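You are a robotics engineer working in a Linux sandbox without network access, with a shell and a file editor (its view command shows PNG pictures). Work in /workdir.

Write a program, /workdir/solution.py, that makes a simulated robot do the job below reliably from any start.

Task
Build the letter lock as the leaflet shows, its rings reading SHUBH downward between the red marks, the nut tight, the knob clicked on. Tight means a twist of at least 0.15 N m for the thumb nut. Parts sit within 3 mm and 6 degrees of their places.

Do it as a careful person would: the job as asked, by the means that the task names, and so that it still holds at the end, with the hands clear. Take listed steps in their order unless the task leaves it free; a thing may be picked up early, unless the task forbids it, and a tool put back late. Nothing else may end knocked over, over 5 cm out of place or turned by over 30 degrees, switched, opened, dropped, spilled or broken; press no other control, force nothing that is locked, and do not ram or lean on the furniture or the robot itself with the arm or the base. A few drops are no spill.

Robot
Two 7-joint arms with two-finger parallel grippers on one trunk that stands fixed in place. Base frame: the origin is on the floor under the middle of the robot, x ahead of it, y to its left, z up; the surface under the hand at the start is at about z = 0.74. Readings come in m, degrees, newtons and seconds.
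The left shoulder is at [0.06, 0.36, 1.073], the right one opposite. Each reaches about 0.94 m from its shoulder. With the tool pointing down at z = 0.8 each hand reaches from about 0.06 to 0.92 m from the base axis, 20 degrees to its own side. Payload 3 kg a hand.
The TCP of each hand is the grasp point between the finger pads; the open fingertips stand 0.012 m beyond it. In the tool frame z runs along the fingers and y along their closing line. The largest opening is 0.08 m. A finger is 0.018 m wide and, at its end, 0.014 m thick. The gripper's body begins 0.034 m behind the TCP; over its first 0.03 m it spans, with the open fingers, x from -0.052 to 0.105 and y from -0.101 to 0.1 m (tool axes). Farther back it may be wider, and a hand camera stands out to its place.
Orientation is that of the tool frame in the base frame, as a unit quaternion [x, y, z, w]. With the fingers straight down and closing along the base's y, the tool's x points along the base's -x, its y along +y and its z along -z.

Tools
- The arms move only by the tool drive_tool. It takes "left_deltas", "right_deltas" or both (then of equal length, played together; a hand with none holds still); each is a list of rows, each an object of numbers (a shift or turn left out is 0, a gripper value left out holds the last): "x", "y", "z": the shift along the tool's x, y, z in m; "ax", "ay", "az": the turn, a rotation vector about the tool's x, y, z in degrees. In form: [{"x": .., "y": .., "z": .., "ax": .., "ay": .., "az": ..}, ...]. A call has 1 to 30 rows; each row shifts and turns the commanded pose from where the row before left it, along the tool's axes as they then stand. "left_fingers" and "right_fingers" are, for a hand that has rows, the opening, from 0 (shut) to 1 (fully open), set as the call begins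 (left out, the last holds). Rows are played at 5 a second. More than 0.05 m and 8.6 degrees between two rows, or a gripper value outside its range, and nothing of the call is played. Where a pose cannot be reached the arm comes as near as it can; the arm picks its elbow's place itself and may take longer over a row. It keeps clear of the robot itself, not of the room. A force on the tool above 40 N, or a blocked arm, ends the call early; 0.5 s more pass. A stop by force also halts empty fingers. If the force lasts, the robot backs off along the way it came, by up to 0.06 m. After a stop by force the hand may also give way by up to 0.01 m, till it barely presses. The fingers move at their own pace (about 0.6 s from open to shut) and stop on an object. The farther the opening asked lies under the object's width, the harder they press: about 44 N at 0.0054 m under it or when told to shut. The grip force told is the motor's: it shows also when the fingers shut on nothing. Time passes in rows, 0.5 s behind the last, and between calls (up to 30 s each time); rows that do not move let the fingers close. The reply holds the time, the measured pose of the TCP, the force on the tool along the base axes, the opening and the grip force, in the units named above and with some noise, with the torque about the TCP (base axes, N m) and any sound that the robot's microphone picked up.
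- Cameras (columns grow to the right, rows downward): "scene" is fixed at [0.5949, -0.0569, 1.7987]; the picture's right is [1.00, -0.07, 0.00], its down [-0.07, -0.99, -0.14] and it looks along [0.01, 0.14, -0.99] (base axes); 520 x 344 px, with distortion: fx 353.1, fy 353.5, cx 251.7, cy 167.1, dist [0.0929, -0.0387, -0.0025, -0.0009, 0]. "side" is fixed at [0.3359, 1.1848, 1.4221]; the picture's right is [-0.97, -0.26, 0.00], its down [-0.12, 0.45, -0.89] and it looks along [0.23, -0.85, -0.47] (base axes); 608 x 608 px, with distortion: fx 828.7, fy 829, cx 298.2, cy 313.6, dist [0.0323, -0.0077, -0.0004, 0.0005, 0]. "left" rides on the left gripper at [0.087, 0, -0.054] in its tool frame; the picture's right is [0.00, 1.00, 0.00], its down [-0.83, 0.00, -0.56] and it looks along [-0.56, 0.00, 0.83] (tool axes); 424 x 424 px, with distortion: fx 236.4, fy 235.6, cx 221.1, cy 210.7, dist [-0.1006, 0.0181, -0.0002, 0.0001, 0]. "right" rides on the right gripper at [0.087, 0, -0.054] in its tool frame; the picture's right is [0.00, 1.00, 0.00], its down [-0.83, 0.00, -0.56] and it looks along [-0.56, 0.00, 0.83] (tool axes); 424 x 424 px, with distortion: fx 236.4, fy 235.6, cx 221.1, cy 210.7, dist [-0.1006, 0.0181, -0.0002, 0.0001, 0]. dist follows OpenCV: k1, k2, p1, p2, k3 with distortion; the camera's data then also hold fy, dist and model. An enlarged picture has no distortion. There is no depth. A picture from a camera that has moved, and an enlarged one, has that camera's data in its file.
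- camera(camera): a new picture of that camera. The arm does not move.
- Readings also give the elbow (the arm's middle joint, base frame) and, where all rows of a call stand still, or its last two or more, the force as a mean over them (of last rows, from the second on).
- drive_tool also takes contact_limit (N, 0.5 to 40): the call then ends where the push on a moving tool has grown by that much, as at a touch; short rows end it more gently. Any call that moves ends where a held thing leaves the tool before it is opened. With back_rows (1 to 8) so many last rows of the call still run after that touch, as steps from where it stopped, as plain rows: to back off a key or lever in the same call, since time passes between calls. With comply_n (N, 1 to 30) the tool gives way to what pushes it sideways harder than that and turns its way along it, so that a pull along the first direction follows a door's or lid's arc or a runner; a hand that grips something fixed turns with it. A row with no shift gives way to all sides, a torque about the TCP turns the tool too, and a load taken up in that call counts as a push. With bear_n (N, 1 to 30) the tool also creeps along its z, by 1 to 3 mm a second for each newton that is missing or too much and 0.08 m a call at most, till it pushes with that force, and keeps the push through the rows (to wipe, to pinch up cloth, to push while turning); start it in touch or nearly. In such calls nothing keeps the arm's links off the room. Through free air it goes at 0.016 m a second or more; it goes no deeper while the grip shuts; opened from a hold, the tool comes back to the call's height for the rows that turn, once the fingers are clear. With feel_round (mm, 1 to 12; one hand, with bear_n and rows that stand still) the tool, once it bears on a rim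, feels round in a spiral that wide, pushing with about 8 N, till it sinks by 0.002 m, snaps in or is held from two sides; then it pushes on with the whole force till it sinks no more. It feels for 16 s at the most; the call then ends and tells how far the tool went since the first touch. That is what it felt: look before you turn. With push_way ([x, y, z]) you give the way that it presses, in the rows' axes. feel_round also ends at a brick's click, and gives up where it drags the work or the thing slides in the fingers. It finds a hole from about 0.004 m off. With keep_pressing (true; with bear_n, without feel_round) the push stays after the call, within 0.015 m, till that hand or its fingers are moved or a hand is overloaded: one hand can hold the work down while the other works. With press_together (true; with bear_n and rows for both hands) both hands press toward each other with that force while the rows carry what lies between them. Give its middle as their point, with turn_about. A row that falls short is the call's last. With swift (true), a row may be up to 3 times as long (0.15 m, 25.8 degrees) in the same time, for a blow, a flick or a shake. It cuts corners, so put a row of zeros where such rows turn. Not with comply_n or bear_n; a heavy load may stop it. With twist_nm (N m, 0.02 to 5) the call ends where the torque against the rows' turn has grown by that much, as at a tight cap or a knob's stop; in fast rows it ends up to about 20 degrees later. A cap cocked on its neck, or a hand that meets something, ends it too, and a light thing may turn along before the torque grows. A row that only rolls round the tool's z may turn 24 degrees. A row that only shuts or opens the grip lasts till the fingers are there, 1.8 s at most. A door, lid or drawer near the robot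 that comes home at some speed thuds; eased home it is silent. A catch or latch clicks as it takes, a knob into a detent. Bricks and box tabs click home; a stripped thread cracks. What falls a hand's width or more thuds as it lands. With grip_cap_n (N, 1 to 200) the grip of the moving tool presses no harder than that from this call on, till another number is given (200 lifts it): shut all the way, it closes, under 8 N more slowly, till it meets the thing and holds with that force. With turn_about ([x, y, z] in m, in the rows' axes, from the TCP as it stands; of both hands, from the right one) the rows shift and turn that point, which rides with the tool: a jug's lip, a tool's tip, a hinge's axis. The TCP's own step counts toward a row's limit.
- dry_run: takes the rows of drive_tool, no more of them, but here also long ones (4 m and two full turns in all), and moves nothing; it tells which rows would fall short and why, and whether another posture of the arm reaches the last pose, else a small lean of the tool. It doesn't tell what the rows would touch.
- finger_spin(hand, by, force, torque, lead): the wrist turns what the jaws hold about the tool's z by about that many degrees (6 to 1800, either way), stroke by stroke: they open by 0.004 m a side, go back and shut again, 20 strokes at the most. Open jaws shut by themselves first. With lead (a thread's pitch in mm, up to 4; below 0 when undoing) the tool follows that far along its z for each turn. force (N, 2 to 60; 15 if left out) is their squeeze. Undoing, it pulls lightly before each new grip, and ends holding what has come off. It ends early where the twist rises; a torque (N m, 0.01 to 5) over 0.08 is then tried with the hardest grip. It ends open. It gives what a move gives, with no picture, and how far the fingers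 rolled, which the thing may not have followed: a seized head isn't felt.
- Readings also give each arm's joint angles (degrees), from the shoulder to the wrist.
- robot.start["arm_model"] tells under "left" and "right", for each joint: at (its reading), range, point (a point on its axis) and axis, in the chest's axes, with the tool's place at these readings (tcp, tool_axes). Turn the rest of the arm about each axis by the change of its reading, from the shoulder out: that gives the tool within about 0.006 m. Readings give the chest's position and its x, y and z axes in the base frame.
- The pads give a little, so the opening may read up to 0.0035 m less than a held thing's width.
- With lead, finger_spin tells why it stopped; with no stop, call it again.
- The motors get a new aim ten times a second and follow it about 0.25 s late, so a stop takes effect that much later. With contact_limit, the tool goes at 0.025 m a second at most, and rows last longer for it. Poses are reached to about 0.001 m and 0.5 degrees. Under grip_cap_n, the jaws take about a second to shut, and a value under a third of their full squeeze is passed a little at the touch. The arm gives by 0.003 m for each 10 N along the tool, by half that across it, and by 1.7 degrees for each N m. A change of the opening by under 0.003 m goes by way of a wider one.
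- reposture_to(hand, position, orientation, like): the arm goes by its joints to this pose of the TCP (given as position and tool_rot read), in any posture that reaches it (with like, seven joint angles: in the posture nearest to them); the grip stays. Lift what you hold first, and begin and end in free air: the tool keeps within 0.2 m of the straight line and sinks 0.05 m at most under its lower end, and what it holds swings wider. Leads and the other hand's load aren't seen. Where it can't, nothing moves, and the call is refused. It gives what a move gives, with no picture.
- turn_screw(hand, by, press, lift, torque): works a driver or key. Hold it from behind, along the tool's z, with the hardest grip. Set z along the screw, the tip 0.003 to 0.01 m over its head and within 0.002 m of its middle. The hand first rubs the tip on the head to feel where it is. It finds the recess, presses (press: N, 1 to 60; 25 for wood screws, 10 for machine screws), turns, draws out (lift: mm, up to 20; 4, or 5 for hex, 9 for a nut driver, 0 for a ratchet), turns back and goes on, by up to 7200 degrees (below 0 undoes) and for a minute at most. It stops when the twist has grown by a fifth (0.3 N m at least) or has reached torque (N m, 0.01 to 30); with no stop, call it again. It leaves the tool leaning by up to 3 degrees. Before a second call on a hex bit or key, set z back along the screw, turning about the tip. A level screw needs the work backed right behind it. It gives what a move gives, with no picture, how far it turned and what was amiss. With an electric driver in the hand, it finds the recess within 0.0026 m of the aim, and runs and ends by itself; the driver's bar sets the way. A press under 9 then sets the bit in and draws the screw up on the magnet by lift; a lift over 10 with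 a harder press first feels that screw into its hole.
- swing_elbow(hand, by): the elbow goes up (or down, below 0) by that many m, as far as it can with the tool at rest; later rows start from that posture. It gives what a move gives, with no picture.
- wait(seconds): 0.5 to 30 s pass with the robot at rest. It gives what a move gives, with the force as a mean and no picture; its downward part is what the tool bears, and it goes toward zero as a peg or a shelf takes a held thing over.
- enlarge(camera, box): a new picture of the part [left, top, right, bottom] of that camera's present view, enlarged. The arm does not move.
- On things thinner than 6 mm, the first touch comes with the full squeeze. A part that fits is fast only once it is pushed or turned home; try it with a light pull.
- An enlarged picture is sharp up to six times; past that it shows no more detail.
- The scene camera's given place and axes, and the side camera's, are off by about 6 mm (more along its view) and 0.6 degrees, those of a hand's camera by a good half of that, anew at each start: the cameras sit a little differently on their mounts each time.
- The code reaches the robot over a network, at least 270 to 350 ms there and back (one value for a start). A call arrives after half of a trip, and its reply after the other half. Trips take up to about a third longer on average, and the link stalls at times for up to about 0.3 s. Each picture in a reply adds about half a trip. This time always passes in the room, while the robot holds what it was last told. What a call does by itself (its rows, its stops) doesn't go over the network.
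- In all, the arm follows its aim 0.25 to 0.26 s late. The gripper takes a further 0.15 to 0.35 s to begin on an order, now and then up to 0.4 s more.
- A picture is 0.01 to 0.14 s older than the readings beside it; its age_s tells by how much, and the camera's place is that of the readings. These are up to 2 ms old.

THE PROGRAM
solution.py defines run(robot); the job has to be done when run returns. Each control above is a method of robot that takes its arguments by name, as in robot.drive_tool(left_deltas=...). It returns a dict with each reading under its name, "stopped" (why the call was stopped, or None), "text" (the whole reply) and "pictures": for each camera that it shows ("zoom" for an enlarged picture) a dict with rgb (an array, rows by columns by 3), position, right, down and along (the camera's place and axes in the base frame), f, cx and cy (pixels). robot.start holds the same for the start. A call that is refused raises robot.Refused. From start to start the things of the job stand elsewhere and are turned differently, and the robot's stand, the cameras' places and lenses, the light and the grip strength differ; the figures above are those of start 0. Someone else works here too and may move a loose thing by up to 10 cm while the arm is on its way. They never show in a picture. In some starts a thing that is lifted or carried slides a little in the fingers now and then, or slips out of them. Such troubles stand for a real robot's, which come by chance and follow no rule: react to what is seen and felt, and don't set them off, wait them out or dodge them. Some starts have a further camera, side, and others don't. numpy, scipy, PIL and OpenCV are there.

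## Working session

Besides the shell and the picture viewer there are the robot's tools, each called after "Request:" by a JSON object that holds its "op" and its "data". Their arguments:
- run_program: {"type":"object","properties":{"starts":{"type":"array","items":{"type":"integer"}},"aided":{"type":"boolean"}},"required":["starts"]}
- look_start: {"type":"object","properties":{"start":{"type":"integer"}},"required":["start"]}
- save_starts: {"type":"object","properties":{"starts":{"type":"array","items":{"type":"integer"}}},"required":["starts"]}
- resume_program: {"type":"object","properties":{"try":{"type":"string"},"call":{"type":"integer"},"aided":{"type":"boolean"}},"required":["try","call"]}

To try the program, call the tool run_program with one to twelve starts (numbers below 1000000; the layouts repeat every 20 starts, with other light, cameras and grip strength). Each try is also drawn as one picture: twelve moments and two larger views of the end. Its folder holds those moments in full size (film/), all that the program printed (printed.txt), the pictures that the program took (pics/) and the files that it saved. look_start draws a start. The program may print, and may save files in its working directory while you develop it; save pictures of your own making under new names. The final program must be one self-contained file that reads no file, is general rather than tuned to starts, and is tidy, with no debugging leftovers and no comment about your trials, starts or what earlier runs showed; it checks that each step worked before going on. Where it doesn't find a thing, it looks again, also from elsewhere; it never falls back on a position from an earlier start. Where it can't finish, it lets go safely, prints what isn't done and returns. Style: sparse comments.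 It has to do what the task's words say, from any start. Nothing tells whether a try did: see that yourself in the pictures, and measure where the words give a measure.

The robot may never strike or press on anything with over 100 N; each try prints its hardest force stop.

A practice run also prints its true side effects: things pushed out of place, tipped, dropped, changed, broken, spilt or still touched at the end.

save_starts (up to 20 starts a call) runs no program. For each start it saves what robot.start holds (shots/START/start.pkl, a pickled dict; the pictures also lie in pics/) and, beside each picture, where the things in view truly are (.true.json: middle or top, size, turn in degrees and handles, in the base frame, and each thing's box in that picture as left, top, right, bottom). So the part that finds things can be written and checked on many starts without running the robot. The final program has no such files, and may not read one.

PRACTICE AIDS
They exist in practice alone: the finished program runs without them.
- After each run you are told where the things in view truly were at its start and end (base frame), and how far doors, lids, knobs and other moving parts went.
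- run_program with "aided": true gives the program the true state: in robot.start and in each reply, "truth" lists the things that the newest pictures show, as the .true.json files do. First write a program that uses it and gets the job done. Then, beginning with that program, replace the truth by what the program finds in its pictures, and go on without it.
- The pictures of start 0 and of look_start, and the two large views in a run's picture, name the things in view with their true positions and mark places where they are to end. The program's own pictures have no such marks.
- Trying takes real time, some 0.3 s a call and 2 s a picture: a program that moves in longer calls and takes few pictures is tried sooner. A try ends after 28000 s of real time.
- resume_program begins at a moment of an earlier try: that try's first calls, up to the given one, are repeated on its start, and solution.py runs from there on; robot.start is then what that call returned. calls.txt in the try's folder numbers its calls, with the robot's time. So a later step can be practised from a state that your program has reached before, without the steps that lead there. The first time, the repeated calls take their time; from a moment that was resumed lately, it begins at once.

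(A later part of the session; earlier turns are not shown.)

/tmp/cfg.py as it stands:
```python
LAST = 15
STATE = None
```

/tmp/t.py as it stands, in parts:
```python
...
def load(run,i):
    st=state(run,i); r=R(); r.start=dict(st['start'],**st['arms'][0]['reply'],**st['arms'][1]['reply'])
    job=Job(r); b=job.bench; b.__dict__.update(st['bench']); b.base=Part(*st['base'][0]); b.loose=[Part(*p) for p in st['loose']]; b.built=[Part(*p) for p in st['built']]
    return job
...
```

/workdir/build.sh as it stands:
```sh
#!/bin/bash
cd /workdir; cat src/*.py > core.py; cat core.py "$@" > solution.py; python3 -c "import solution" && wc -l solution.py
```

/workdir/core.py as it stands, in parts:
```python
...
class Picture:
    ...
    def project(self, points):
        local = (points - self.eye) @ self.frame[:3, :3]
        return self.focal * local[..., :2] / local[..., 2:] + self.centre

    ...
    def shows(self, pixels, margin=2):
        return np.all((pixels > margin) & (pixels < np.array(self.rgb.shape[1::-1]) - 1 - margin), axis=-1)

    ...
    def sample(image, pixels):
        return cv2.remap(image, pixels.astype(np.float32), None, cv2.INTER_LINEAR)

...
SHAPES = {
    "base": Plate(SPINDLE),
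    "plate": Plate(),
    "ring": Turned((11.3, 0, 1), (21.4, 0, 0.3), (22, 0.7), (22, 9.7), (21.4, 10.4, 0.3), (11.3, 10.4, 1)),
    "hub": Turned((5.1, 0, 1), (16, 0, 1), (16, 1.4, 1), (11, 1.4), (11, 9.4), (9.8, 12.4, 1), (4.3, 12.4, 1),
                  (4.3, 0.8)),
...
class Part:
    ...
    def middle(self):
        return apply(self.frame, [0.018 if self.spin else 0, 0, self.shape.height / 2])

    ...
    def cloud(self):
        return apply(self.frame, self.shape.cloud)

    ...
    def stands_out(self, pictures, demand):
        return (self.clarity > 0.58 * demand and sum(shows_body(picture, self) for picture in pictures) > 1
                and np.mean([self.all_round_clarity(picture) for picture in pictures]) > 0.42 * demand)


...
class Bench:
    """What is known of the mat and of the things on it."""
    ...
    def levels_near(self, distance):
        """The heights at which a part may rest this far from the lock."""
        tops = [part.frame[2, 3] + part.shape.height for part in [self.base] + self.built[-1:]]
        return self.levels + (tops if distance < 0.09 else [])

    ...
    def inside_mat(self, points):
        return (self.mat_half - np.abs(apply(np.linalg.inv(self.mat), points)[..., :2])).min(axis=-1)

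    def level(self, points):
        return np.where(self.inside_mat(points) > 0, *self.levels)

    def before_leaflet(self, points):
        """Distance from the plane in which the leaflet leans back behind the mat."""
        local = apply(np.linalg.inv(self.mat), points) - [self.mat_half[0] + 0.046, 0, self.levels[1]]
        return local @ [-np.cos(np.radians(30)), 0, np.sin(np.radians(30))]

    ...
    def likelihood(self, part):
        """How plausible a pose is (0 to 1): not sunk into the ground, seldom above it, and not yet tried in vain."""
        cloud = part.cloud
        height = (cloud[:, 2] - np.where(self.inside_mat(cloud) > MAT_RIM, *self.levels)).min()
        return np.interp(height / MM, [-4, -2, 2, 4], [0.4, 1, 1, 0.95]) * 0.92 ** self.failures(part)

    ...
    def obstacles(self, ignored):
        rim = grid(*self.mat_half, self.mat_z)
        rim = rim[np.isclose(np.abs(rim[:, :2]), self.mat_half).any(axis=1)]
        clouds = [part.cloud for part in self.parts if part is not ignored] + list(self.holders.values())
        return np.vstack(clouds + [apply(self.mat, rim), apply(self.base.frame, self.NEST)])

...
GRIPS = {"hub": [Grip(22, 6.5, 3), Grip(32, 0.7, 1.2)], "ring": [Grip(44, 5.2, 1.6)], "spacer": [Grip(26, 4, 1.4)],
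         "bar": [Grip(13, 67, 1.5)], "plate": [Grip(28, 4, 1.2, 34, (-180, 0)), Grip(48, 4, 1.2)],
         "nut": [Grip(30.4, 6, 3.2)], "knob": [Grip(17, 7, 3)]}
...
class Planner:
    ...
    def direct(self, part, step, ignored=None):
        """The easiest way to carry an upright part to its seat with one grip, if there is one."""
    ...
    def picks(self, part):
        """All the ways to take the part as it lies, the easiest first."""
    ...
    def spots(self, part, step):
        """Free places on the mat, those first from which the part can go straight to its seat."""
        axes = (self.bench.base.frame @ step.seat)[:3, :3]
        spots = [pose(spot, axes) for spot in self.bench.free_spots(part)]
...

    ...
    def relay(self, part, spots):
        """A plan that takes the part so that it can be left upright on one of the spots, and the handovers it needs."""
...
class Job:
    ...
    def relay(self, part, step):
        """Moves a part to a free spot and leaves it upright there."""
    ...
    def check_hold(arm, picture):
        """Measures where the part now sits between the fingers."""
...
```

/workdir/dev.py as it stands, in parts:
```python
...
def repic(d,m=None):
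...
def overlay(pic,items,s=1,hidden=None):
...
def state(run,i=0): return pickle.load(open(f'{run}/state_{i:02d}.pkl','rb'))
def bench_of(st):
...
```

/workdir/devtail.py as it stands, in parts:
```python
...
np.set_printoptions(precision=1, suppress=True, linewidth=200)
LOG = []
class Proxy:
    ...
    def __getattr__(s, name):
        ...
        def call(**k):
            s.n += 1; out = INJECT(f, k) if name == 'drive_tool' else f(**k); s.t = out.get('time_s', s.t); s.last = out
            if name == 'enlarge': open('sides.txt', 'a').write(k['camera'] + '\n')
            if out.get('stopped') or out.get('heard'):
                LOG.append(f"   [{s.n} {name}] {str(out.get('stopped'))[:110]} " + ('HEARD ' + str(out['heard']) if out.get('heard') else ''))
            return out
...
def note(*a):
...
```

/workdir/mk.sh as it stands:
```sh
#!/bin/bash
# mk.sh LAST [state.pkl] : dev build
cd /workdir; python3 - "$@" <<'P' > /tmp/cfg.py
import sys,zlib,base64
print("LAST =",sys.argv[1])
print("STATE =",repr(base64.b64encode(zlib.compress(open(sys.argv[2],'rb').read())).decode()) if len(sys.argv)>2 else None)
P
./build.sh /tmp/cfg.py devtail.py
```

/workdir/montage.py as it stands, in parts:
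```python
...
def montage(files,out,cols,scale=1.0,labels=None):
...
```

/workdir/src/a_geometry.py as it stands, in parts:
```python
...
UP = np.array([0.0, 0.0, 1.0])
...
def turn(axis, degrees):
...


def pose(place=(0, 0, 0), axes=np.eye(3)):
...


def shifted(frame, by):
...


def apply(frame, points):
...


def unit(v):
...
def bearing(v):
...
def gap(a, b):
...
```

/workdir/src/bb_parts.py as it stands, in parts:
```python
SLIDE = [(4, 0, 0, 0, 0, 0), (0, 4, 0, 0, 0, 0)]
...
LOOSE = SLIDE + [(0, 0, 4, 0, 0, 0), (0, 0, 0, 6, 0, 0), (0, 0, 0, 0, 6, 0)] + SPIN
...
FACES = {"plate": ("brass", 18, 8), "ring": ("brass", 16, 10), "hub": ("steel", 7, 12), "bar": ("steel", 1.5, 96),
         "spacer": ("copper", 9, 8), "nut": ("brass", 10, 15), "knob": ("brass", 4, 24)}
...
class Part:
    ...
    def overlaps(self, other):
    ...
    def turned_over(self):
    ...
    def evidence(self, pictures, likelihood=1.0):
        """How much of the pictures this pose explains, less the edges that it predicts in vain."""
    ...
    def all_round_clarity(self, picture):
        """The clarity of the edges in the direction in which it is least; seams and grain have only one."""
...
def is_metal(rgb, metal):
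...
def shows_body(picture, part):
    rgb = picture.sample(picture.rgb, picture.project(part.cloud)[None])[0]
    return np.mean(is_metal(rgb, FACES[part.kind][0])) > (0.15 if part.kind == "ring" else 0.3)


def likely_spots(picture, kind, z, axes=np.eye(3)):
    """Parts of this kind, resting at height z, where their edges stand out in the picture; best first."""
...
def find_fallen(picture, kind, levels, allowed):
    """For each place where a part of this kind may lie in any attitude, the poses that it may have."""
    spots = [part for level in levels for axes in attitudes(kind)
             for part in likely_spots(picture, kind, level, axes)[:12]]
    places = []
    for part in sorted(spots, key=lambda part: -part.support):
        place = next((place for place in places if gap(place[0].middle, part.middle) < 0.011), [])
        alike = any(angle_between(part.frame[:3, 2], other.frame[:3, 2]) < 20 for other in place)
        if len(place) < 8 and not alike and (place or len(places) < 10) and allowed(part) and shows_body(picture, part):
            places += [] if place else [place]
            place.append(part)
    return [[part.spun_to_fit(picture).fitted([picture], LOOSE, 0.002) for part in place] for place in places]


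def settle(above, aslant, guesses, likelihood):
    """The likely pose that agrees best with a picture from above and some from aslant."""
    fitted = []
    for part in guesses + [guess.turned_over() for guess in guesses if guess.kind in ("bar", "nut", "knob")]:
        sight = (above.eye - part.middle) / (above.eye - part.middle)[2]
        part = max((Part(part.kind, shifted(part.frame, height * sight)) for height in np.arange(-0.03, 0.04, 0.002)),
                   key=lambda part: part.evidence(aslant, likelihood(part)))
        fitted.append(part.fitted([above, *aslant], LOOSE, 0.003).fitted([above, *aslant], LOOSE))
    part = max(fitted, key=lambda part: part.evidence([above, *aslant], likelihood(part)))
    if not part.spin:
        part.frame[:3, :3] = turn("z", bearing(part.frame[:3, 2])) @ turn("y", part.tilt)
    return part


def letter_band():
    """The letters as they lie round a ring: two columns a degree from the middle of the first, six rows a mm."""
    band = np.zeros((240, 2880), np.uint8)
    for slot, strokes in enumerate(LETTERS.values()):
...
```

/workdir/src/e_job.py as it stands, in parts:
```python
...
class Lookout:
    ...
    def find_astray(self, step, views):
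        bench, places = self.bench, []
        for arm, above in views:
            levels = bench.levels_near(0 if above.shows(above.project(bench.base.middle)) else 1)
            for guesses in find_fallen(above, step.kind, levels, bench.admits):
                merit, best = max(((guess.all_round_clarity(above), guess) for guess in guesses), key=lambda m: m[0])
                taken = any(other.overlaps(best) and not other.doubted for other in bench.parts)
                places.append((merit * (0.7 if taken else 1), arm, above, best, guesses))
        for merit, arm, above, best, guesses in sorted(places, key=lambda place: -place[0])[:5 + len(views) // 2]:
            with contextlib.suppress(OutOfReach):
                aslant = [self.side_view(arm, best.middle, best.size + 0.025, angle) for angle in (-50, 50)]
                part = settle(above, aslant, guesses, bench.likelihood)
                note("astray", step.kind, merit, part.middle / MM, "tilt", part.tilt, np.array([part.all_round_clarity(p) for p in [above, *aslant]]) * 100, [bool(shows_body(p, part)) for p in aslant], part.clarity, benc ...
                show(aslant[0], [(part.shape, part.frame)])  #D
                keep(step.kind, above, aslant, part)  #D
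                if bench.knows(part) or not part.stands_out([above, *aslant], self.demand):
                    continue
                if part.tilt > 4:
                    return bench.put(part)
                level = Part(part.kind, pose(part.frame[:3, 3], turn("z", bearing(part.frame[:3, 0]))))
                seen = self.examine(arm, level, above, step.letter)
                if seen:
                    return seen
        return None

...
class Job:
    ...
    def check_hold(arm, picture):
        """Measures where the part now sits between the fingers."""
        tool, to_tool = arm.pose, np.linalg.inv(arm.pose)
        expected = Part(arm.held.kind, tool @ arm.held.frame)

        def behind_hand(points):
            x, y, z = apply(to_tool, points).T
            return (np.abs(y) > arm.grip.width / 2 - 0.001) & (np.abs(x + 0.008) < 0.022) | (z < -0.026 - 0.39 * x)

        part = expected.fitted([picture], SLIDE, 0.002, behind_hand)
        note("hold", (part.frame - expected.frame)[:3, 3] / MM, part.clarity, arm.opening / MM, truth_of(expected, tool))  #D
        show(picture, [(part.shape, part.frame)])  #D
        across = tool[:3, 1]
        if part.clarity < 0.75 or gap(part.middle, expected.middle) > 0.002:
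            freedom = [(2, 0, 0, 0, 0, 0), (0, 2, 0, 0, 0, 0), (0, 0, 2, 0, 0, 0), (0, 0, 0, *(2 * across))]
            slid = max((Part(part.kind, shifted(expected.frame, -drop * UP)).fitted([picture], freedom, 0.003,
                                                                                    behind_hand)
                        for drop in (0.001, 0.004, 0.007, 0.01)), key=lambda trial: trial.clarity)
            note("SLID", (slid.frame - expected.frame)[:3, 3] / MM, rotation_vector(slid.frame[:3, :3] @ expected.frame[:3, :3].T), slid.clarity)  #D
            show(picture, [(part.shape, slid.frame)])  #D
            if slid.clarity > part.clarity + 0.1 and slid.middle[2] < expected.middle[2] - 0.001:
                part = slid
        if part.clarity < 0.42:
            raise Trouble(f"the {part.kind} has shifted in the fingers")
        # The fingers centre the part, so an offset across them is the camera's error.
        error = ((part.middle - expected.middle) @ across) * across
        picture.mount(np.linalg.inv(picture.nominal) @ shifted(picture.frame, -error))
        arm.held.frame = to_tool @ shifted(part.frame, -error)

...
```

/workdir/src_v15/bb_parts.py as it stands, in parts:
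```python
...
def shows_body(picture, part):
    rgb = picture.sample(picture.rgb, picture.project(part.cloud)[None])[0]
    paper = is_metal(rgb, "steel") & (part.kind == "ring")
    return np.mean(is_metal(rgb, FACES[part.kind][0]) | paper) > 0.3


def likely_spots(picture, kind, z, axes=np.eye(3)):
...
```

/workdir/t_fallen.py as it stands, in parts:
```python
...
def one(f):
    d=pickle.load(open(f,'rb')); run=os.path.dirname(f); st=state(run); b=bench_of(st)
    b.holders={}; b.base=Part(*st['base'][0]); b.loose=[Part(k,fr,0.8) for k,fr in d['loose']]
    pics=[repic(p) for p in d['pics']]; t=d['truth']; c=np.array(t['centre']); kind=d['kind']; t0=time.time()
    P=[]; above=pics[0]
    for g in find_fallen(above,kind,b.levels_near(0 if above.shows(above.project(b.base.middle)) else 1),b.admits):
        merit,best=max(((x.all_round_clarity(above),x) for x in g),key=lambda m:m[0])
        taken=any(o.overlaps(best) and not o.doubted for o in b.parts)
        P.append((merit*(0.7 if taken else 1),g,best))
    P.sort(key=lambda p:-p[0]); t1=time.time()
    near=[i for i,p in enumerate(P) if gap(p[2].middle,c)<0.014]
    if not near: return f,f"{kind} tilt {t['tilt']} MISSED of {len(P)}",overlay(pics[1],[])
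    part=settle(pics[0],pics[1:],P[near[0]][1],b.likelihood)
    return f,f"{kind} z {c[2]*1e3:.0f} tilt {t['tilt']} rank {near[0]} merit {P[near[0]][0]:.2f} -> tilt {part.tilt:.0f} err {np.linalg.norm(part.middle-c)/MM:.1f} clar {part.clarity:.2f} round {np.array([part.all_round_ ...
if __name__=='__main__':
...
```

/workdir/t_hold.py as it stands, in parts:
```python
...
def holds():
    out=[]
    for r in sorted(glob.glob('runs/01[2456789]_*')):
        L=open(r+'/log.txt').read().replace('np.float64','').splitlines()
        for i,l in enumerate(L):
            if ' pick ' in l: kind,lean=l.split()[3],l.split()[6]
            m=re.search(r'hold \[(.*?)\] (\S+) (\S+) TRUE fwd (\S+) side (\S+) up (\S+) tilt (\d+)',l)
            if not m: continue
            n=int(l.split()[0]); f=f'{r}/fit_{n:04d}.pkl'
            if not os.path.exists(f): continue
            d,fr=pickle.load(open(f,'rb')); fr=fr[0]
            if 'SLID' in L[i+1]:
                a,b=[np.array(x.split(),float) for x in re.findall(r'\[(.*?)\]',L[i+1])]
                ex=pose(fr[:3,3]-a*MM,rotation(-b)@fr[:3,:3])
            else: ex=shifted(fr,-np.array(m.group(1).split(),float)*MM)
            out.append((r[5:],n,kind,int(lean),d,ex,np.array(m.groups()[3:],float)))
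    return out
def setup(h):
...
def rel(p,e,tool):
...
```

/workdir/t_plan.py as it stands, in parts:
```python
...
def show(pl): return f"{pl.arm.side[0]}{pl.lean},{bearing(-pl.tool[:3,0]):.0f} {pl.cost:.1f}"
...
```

```bash
cd /workdir && python3 - <<'E'
def sub(f,a,b):
    s=open('src/'+f).read(); assert s.count(a)==1,(f,a,s.count(a)); open('src/'+f,'w').write(s.replace(a,b))
sub('bb_parts.py','''    return np.mean(is_metal(rgb, FACES[part.kind][0])) > (0.15 if part.kind == "ring" else 0.3)
''','''    paper = is_metal(rgb, "steel") & (part.kind == "ring")
    mirrors_mat = part.kind == "bar" and part.tilt < 20
    return mirrors_mat or np.mean(is_metal(rgb, FACES[part.kind][0]) | paper) > 0.3
''')
E
./mk.sh 15; cat > /tmp/t3.py <<'E'
import sys; sys.path.insert(0,'/workdir')
from dev import *
f='/workdir/runs/013_start10/drop_00.pkl'
d=pickle.load(open(f,'rb')); run=os.path.dirname(f); st=state(run); b=bench_of(st)
b.holders={}; b.base=Part(*st['base'][0]); b.loose=[Part(k,fr,0.8) for k,fr in d['loose']]
above=repic(d['pics'][0]); print(d['truth']['centre']); items=[]
for g in find_fallen(above,'bar',b.levels_near(0 if above.shows(above.project(b.base.middle)) else 1),b.admits):
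    for x in g:
        rgb=above.sample(above.rgb,above.project(x.cloud)[None])[0]
        print((x.middle*1e3).round(),round(x.tilt),f"{x.clarity:.2f} {x.all_round_clarity(above):.2f} {is_metal(rgb,'steel').mean():.2f}",end=' | ')
    print(); best=max(g,key=lambda x:x.clarity); items.append((best.shape,best.frame))
cv2.imwrite('/workdir/v/m.png',overlay(above,items,2))
E
OMP_NUM_THREADS=1 python3 /tmp/t3.py | cut -c1-220
```

```text
1765 solution.py
[0.524, 0.106, 0.765]
[524. 106. 768.] 90 0.47 0.25 0.90 | [525.  97. 794.] 63 0.30 0.16 0.69 | [524. 110. 778.] 68 0.25 0.19 0.82 | [524. 111. 771.] 112 0.36 0.15 0.73 | [523. 114. 761.] 91 0.26 0.17 0.78 | [524. 104. 788.] 109 0.15 0.13 0.8
[550. 120. 855.] 11 0.98 0.87 0.93 | 
[623.  -4. 773.] 123 0.80 0.51 0.31 | [633.  -4. 771.] 79 1.01 0.87 0.51 | [628.  -1. 784.] 51 0.95 0.68 0.52 | 
[525.  95. 767.] 88 0.24 0.16 0.80 | [519.  94. 788.] 54 0.15 0.10 0.45 | [524.  93. 755.] 100 0.20 0.09 0.76 | [525.  94. 792.] 69 0.04 0.03 0.70 | [523.  98. 730.] 94 0.52 0.25 0.83 | [526.  86. 774.] 117 0.12 0.08 0.6
[609.  57. 796.] 108 0.35 0.23 0.33 | [615.  55. 782.] 94 0.34 0.22 0.38 | 
[624.  90. 818.] 111 0.51 0.25 0.51 | [621.  91. 818.] 87 0.81 0.67 0.52 | [615.  88. 835.] 43 0.97 0.60 0.51 | 
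[640.  -4. 770.] 82 0.93 0.75 0.59 | 
[619.  55. 780.] 95 0.47 0.42 0.38 | [622.  55. 802.] 107 0.32 0.09 0.43 | 
[510. 102. 758.] 97 0.28 0.22 0.34 | [516. 102. 779.] 88 0.26 0.21 0.43 | [515. 100. 780.] 115 0.24 0.20 0.41 | 
[523. 125. 779.] 116 0.08 0.04 0.65 | [524. 122. 773.] 75 0.12 0.10 0.67 | [522. 125. 762.] 94 0.23 0.09 0.67 | [524. 118. 774.] 62 0.34 0.08 0.75 | 
```

View /workdir/v/m.png

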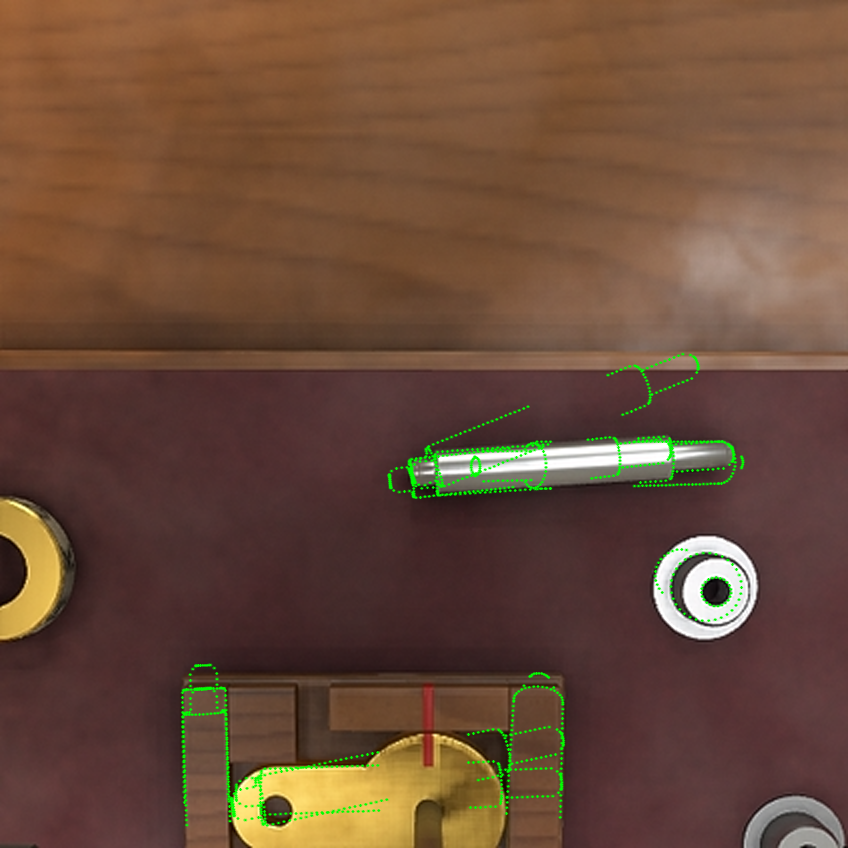

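```bash
cd /workdir && python3 - <<'E'
def sub(f,a,b):
    s=open(f).read(); assert s.count(a)==1,(f,a,s.count(a)); open(f,'w').write(s.replace(a,b))
sub('src/bb_parts.py','''    rgb = picture.sample(picture.rgb, picture.project(part.cloud)[None])[0]
    paper = is_metal(rgb, "steel") & (part.kind == "ring")
    mirrors_mat = part.kind == "bar" and part.tilt < 20
    return mirrors_mat or np.mean(is_metal(rgb, FACES[part.kind][0]) | paper) > 0.3
''','''    pixels = picture.project(part.cloud)
    rgb = picture.sample(picture.rgb, pixels[None])[0]
    paper = is_metal(rgb, "steel") & (part.kind == "ring")
    mirrors_mat = part.kind == "bar" and part.tilt < 20
    return mirrors_mat or np.mean((is_metal(rgb, FACES[part.kind][0]) | paper) & picture.shows(pixels)) > 0.3
''')
sub('src/e_job.py','''                merit, best = max(((guess.all_round_clarity(above), guess) for guess in guesses), key=lambda m: m[0])
                taken = any(other.overlaps(best) and not other.doubted for other in bench.parts)
                places.append((merit * (0.7 if taken else 1), arm, above, best, guesses))
''','''                merits = [guess.clarity + guess.all_round_clarity(above) for guess in guesses]
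                best = guesses[np.argmax(merits)]
                taken = any(other.overlaps(best) and not other.doubted for other in bench.parts)
                places.append((max(merits) * (0.7 if taken else 1), arm, above, best, guesses))
''')
sub('t_fallen.py','((x.all_round_clarity(above),x)','((x.clarity+x.all_round_clarity(above),x)')
E
./mk.sh 15; (OMP_NUM_THREADS=1 timeout 570 python3 t_fallen.py 2>&1 | cut -c1-62,100- | awk '/MISSED|False/ || !/rank 0/')
```

```text
1767 solution.py
10 00 bar z 765 tilt 90 rank 2 merit 0.76 -> tilt 89 err 11.1  3 True t 30
10 06 ring z 780 tilt 90 rank 1 merit 1.49 -> tilt 90 err 0.5 True t 9
10 09 hub z 769 tilt 120 rank 2 merit 1.19 -> tilt 120 err 0.6y 3 True t 8
10 11 ring z 771 tilt 24 rank 2 merit 1.11 -> tilt 23 err 0.8  3 True t 9
11 08 ring z 768 tilt 166 rank 1 merit 1.64 -> tilt 12 err 0.6y 3 True t 9
11 12 hub z 777 tilt 0 rank 4 merit 1.01 -> tilt 0 err 0.4 claTrue t 8
13 00 bar z 806 tilt 0 rank 0 merit 1.70 -> tilt 0 err 0.3 claFalse t 27
13 11 ring z 774 tilt 0 rank 1 merit 1.25 -> tilt 0 err 0.6 cl True t 10
```

```bash
cd /workdir && cat > /tmp/t4.py <<'E'
import sys; sys.path.insert(0,'/workdir')
from t_hold import *
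core.show=lambda *a:None; core.truth_of=lambda *a:''
class A: pass
def one(h):
    pic,tool,behind,e=setup(h); a=A(); a.pose=tool; a.held=Part(e.kind,np.linalg.inv(tool)@e.frame); a.grip=GRIPS[e.kind][0]; a.opening=0
    try: Job.check_hold(a,pic)
    except Trouble: return h[0],h[2],h[3],h[6],None
    return h[0],h[2],h[3],h[6],rel(Part(e.kind,tool@a.held.frame),e,tool)
from multiprocessing import Pool
cv2.setNumThreads(1)
R=Pool(2).map(one,holds()); import collections; by=collections.defaultdict(list)
for r,k,lean,T,got in R:
    if got is None: print(r,k,lean,T,'REJECT'); continue
    err=got-T[:3]; by[k].append(err)
    if np.abs(err).max()>1.9 or abs(T[2])>1.9: print(r,k,lean,T,got.round(1))
for k,v in by.items(): print(k,len(v),np.mean(v,0),np.std(v,0))
E
OMP_NUM_THREADS=1 python3 /tmp/t4.py
```

```text
012_start4 spacer 40 [-1.5 -0.3 -0.4  0. ] [-1.   0.  -2.9]
012_start5 nut 0 [ 2.2 -0.2  1.2  0. ] [-0.6  0.   0. ]
012_start9 plate 0 [-0.8  0.6  1.8  0. ] REJECT
014_start19 hub 40 [-0.1 -0.1 -2.1  2. ] [ 0.4 -0.   0. ]
014_start19 knob 40 [ 0.7 -0.1 -8.4  2. ] [ 0.2  0.  -8.9]
014_start3 ring 40 [-0.4  0.1 -3.1  2. ] [-0.1  0.  -2.5]
014_start3 spacer 40 [ 0.6 -0.3 -0.5  0. ] [-0.7  0.  -3.3]
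014_start8 ring 40 [ 0.1 -0.  -4.4  1. ] [ 0.7  0.  -4.4]
014_start8 ring 40 [ 1.1 -0.1 -2.2  4. ] [ 1.9 -0.  -2.9]
hub 119 [-0.05  0.    0.15] [0.38 0.35 0.54]
ring 116 [-0.17 -0.02  0.23] [0.54 0.35 0.54]
spacer 19 [-0.16  0.11 -0.09] [0.56 0.44 0.94]
bar 17 [0.   0.07 0.38] [0.74 0.23 0.36]
plate 14 [-0.07 -0.14 -0.14] [0.35 0.41 0.48]
nut 15 [-0.54 -0.01  0.14] [0.86 0.38 0.59]
knob 15 [ 0.09 -0.16  0.15] [0.48 0.38 0.59]
```

```bash
cd /workdir && python3 - <<'E'
def sub(f,a,b):
    s=open(f).read(); assert s.count(a)==1,(f,a,s.count(a)); open(f,'w').write(s.replace(a,b))
s=open('src/bb_parts.py').read()
a=s.index('def settle('); b=s.index('    if not part.spin:\n        part.frame[:3, :3]')
s=s[:a]+'''def settle(above, aslant, guesses, likelihood):
    """The likely pose that agrees best with a picture from above and some from aslant."""
    def best(parts, pictures):
        return max(parts, key=lambda part: part.evidence(pictures, likelihood(part)))

    def slid(part, way, reach, pictures):
        steps = np.arange(-reach, reach, 0.002)
        return best((Part(part.kind, shifted(part.frame, step * way)) for step in steps), pictures)

    fitted, pictures = [], [above, *aslant]
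    for part in guesses + [guess.turned_over() for guess in guesses if guess.kind in ("bar", "nut", "knob")]:
        part = slid(part, unit(above.eye - part.middle), 0.036, aslant).fitted(pictures, LOOSE, 0.003)
        if part.kind == "bar":
            part = slid(part, part.frame[:3, 2], 0.03, pictures)
        fitted.append(part.fitted(pictures, LOOSE))
    part = best(fitted, pictures)
'''+s[b:]
open('src/bb_parts.py','w').write(s)
sub('src/bb_parts.py','''gap(place[0].middle, part.middle) < 0.011), [])''','''gap(place[0].middle, part.middle) < near), [])''')
sub('src/bb_parts.py','''    places = []
    for part in sorted(spots''','''    places, near = [], 0.025 if kind == "bar" else 0.011
    for part in sorted(spots''')
sub('t_fallen.py','gap(p[2].middle,c)<0.014','gap(p[2].middle,c)<(0.03 if kind=="bar" else 0.014)')
E
./mk.sh 15; OMP_NUM_THREADS=1 python3 t_fallen.py 'runs/013_*/drop_00.pkl'; grep -A2 -B1 "hold" runs/012_start9/log.txt | sed 's/np.float64//g' | awk '/hold|SLID|TROUBLE/' | tail -6 | cut -c1-130; python3 - <<'E'
import sys; sys.path.insert(0,'/workdir')
from t_hold import *
ims=[]
for h in holds():
    if h[2]=='plate':
        pic,tool,behind,e=setup(h); p=e.fitted([pic],SLIDE,0.002,behind); print(h[0],h[3],h[6],round(p.clarity,2),rel(p,e,tool))
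        if p.clarity<0.55: ims.append(overlay(pic,[(p.shape,p.frame)],1,behind))
montage(ims,'v/m.png',4)
E
```

```text
1774 solution.py
10 00 bar z 765 tilt 90 rank 0 merit 1.85 -> tilt 169 err 126.7 clar 0.00 round [0.28 0.   0.  ] body 1 False t 29
11 00 bar z 806 tilt 0 rank 0 merit 1.92 -> tilt 0 err 1.5 clar 0.92 round [0.87 0.84 0.73] body 3 True t 27
13 00 bar z 806 tilt 0 rank 0 merit 1.70 -> tilt 0 err 0.3 clar 0.43 round [0.07 0.44 0.46] body 3 False t 26
 420 1000.6 hold [0.1 1.  0. ] 0.69 25.00 TRUE fwd 0.9 side -0.6 up -0.2 tilt 0
 454 1074.8 hold [0.2 0.7 0. ] 0.55 12.40 TRUE fwd 0.4 side 0.2 up -0.4 tilt 0
 484 1145.6 hold [ 0.4 -1.3  0. ] 0.28 27.80 TRUE fwd -0.8 side 0.6 up 1.8 tilt 0
 484 1145.6 SLID [-0.1 -0.1  1.8] [ 0.1 -0.   0. ] 0.65
 517 1215.3 hold [0.5 0.1 0. ] 0.50 28.60 TRUE fwd 0.2 side -0.5 up -0.3 tilt 0
 548 1457.2 hold [0.6 0.4 0. ] 0.62 15.70 TRUE fwd -0.5 side 0.5 up 0.3 tilt 0
012_start4 30 [-0.   0.5  0.1  0. ] 0.86 [-0.7  0.3  0. ]
012_start5 40 [ 0.2  0.  -0.3  0. ] 1.05 [-0.3   0.01  0.  ]
012_start6 30 [-0.7 -0.5  0.4  0. ] 0.84 [-0.2   0.19  0.  ]
012_start7 0 [-0.2  0.5  0.7  0. ] 0.5 [-0.4  -0.49  0.  ]
012_start9 0 [-0.8  0.6  1.8  0. ] 0.37 [-1.36  0.4   0.  ]
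014_start0 0 [ 1.3  0.8 -0.3  0. ] 0.83 [ 0.78 -0.75  0.  ]
014_start10 15 [-0.1 -0.2  1.   0. ] 1.01 [0.2 0.8 0. ]
014_start19 30 [ 0.1  0.2 -1.   0. ] 0.86 [ 0.1 -0.5  0. ]
014_start2 15 [0.3 0.7 0.2 0. ] 1.12 [0.1 0.2 0. ]
014_start3 0 [-0.3  0.1  0.2  0. ] 0.48 [-0.01 -0.11  0.  ]
014_start8 30 [-1.3  0.1 -0.2  0. ] 0.77 [-1.2  -0.08  0.  ]
015_start16 15 [ 0.9 -0.1  0.5  0. ] 1.07 [0.79 0.91 0.  ]
015_start18 30 [-1.3 -0.3  0.5  0. ] 0.86 [-1.    0.31  0.  ]
015_start31 0 [ 0.  -0.4  0.2  0. ] 0.81 [0.2 0.  0. ]
015_start37 0 [ 0.5  0.6 -0.   1. ] 0.76 [ 0.11 -0.3   0.  ]
```

View /workdir/v/m.png

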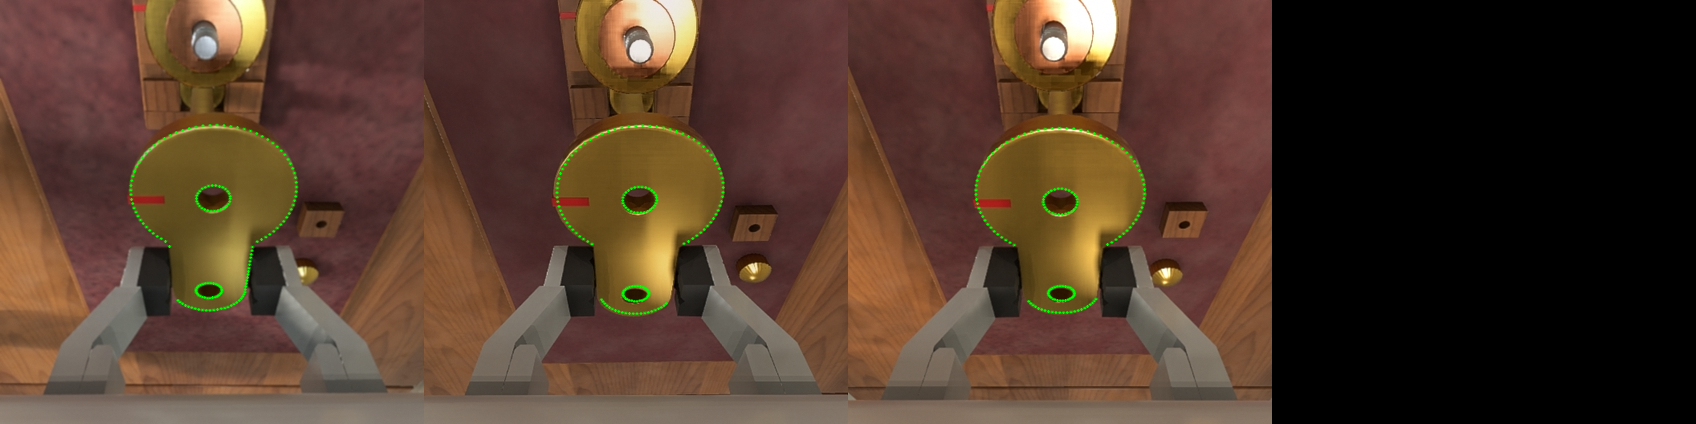

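```bash
cd /workdir && python3 - <<'E'
def sub(f,a,b):
    s=open(f).read(); assert s.count(a)==1,(f,a,s.count(a)); open(f,'w').write(s.replace(a,b))
s=open('src/e_job.py').read()
a=s.index('            slid = max((Part(part.kind, shifted(expected.frame, -drop'); b=s.index('            note("SLID"')
s=s[:a]+'''            sunk = [Part(part.kind, shifted(expected.frame, -drop * UP)) for drop in (0, 0.003, 0.006, 0.009)]
            slid = max((trial.fitted([picture], freedom, 0.003, behind_hand) for trial in sunk),
                       key=lambda trial: trial.clarity)
'''+s[b:]
open('src/e_job.py','w').write(s)
sub('src/e_job.py','''            if slid.clarity > part.clarity + 0.1 and slid.middle[2] < expected.middle[2] - 0.001:
''','''            if slid.clarity > part.clarity + 0.1 and (part.kind != "bar" or slid.bottom < expected.bottom - 0.001):
''')
sub('t_fallen.py','''    part=settle(pics[0],pics[1:],P[near[0]][1],b.likelihood)
''','''    while True:
        part=settle(pics[0],pics[1:],P[near[0]][1],b.likelihood)
        if part.stands_out(pics,1) or len(near)==1: break
        near.pop(0)
''')
E
./mk.sh 15; OMP_NUM_THREADS=1 python3 t_fallen.py 'runs/013_start10/drop_00.pkl'; OMP_NUM_THREADS=1 python3 /tmp/t4.py
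```

```text
1774 solution.py
10 00 bar z 765 tilt 90 rank 2 merit 0.72 -> tilt 91 err 0.9 clar 0.91 round [0.41 0.83 0.49] body 3 True t 30
012_start4 spacer 40 [-1.5 -0.3 -0.4  0. ] [-1.1  0.  -2.9]
012_start5 nut 0 [ 2.2 -0.2  1.2  0. ] [-0.2  0.   0.8]
014_start19 hub 40 [-0.1 -0.1 -2.1  2. ] [ 0.4 -0.   0. ]
014_start19 knob 40 [ 0.7 -0.1 -8.4  2. ] [ 0.1  0.  -9. ]
014_start3 hub 40 [-0.3 -0.2 -0.3  0. ] [ 0.  -0.   1.8]
014_start3 ring 40 [-0.4  0.1 -3.1  2. ] [-0.1  0.  -2.5]
014_start3 spacer 40 [ 0.6 -0.3 -0.5  0. ] [-0.7  0.  -3.3]
014_start8 ring 40 [ 0.1 -0.  -4.4  1. ] [ 0.7  0.  -4.5]
014_start8 ring 40 [ 1.1 -0.1 -2.2  4. ] [ 1.9 -0.  -2.9]
hub 119 [-0.03  0.    0.24] [0.38 0.35 0.54]
ring 116 [-0.16 -0.02  0.29] [0.54 0.35 0.49]
spacer 19 [-0.16  0.11 -0.09] [0.56 0.44 0.95]
bar 17 [0.01 0.07 0.39] [0.74 0.23 0.34]
plate 15 [ 0.08 -0.17 -0.  ] [0.46 0.41 0.49]
nut 15 [-0.49 -0.01  0.28] [0.96 0.38 0.73]
knob 15 [ 0.09 -0.16  0.15] [0.48 0.38 0.59]
```

```bash
cd /workdir && cat > t_reach.py <<'E'
from t_plan import *
def case(a):
    s,index,seed=a; j,b=setup(s); Q=j.planner; rng=np.random.default_rng(seed)
    for st in j.steps[:index+1]:
        p=min([p for p in b.loose if p.kind==st.kind],key=lambda part: part.middle[0]+0.3*abs(part.middle[1])); b.loose.remove(p)
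        if p.kind in Bench.HOLDERS: b.holders[p.kind]=apply(p.frame,Bench.HOLDERS[p.kind])
        if st is not j.steps[index]: b.built.append(Part(st.kind,b.base.frame@st.seat))
    st=j.steps[index]; sh=SHAPES[st.kind]
    for _ in range(1000):
        if st.kind=='bar': tilt=90; xy=np.array([rng.uniform(.3,.85),rng.uniform(-.45,.45)])
        else:
            tilt=rng.choice(dict(hub=[0,180,120],ring=[0,180],spacer=[0,180],nut=[0,120],knob=[0,90],plate=[0,180])[st.kind])
            xy=apply(b.base.frame,[rng.uniform(-.07,.1),rng.uniform(-.07,.07),0])[:2]
        p=Part(st.kind,pose([0,0,0],turn('z',rng.uniform(0,360))@turn('y',tilt))); p.frame[:2,3]+=xy-p.middle[:2]
        loc=apply(np.linalg.inv(b.base.frame),p.cloud)[:,:2]-[.018,0]; on=(np.abs(loc)<[.058,.04]).all(1)
        if .1<on.mean()<.55: continue
        p.frame[2,3]+=(b.base.frame[2,3]+.008 if on.mean()>.5 else b.level(p.cloud).max())-p.bottom
        if 0<np.mean(b.inside_mat(p.cloud)>0)<1: continue
        O=b.obstacles(None); O=O[O[:,2]>p.bottom+.001]
        if min(np.linalg.norm(O[:,:2]-c[:2],axis=1).min() for c in p.cloud[::3])>.002 and b.before_leaflet(p.cloud).min()>0 and gap(p.middle,b.base.frame[:3,3])>.035: break
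    b.loose.append(p); t0=time.time()
    d=f"{s} {st} tilt {tilt} at {(apply(np.linalg.inv(b.base.frame),p.middle)*1e3).round() if st.kind!='bar' else (p.middle*1e3).round()} head {bearing(p.frame[:3,2]):.0f}"
    pl=Q.direct(p,st) if p.tilt<3 else None
    if pl: return 'ok '+d
    try: sp=Q.spots(p,st); x,h=Q.relay(p,sp); return f'ok {d} relay {show(x)} {len(h)}'
    except Trouble: return f'FAIL {d} picks {[(q.lean) for q in Q.picks(p)][:6]}'
if __name__=='__main__':
    from multiprocessing import Pool
    rng=np.random.default_rng(int(sys.argv[1])); idx=list(map(int,sys.argv[3:]))
    R=Pool(2).map(case,[(int(rng.integers(20)),int(rng.choice(idx)),k) for k in range(int(sys.argv[2]))],1)
    print('\n'.join(r for r in R if r[0]=='F')); print(sum(r[0]=='o' for r in R),'of',len(R))
E
time OMP_NUM_THREADS=1 timeout 280 python3 t_reach.py 0 24 11; time OMP_NUM_THREADS=1 timeout 280 python3 t_reach.py 0 36 2 5 8 9 10 12 13 14
```

```text
FAIL 18 bar tilt 90 at [531. 383. 746.] head 99 picks []
23 of 24
FAIL 12 knob tilt 90 at [-61. -16.   2.] head 147 picks []
FAIL 19 plate tilt 180 at [36. 68. -2.] head 78 picks []
FAIL 11 knob tilt 90 at [52. 58.  2.] head -50 picks []
FAIL 1 nut tilt 120 at [  3. -57.   8.] head 125 picks [-90, -95, -100, 100, -100, 95]
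FAIL 9 knob tilt 90 at [-30. -61.   2.] head -103 picks []
FAIL 16 knob tilt 0 at [-17. -53.   7.] head 0 picks []
FAIL 7 plate tilt 180 at [69. 68. -2.] head 87 picks []
FAIL 11 plate tilt 180 at [88. 47. -2.] head 46 picks []
28 of 36
real	0m32.416s
user	1m2.360s
sys	0m0.267s

real	1m16.562s
user	2m28.593s
sys	0m2.126s
```

```bash
cd /workdir && python3 - <<'E'
s=open('devtail.py').read()
if 'CAP' not in s:
    s=s.replace("            s.n += 1; out =","            if s.t > CAP and not s.__dict__.get('capped'): s.capped = True; raise KeyError('time cap')\n            s.n += 1; out =").replace("LOG = []","LOG = []; CAP = 3500")
    open('devtail.py','w').write(s)
E
echo "SEED = 2" > /tmp/seed.py; ./mk.sh 15; ./build.sh /tmp/cfg.py /tmp/seed.py devtail.py injtail.py; python3 -m pyflakes solution.py 2>/dev/null | head; OMP_NUM_THREADS=1 python3 t_plan.py 0 3
```

```text
1775 solution.py
1800 solution.py
3 0 []
0 6 [np.float64(0.06), np.float64(0.06), np.float64(0.12), np.float64(0.17), np.float64(0.23), np.float64(0.26)]
0 14s sp[relay l-155,6 1.2 > r0,-94 0.1]tilt 0:l15,-10 3.4
3 11s sp[relay r-30,-4 8.2]tilt 0:r15,70 3.7
```

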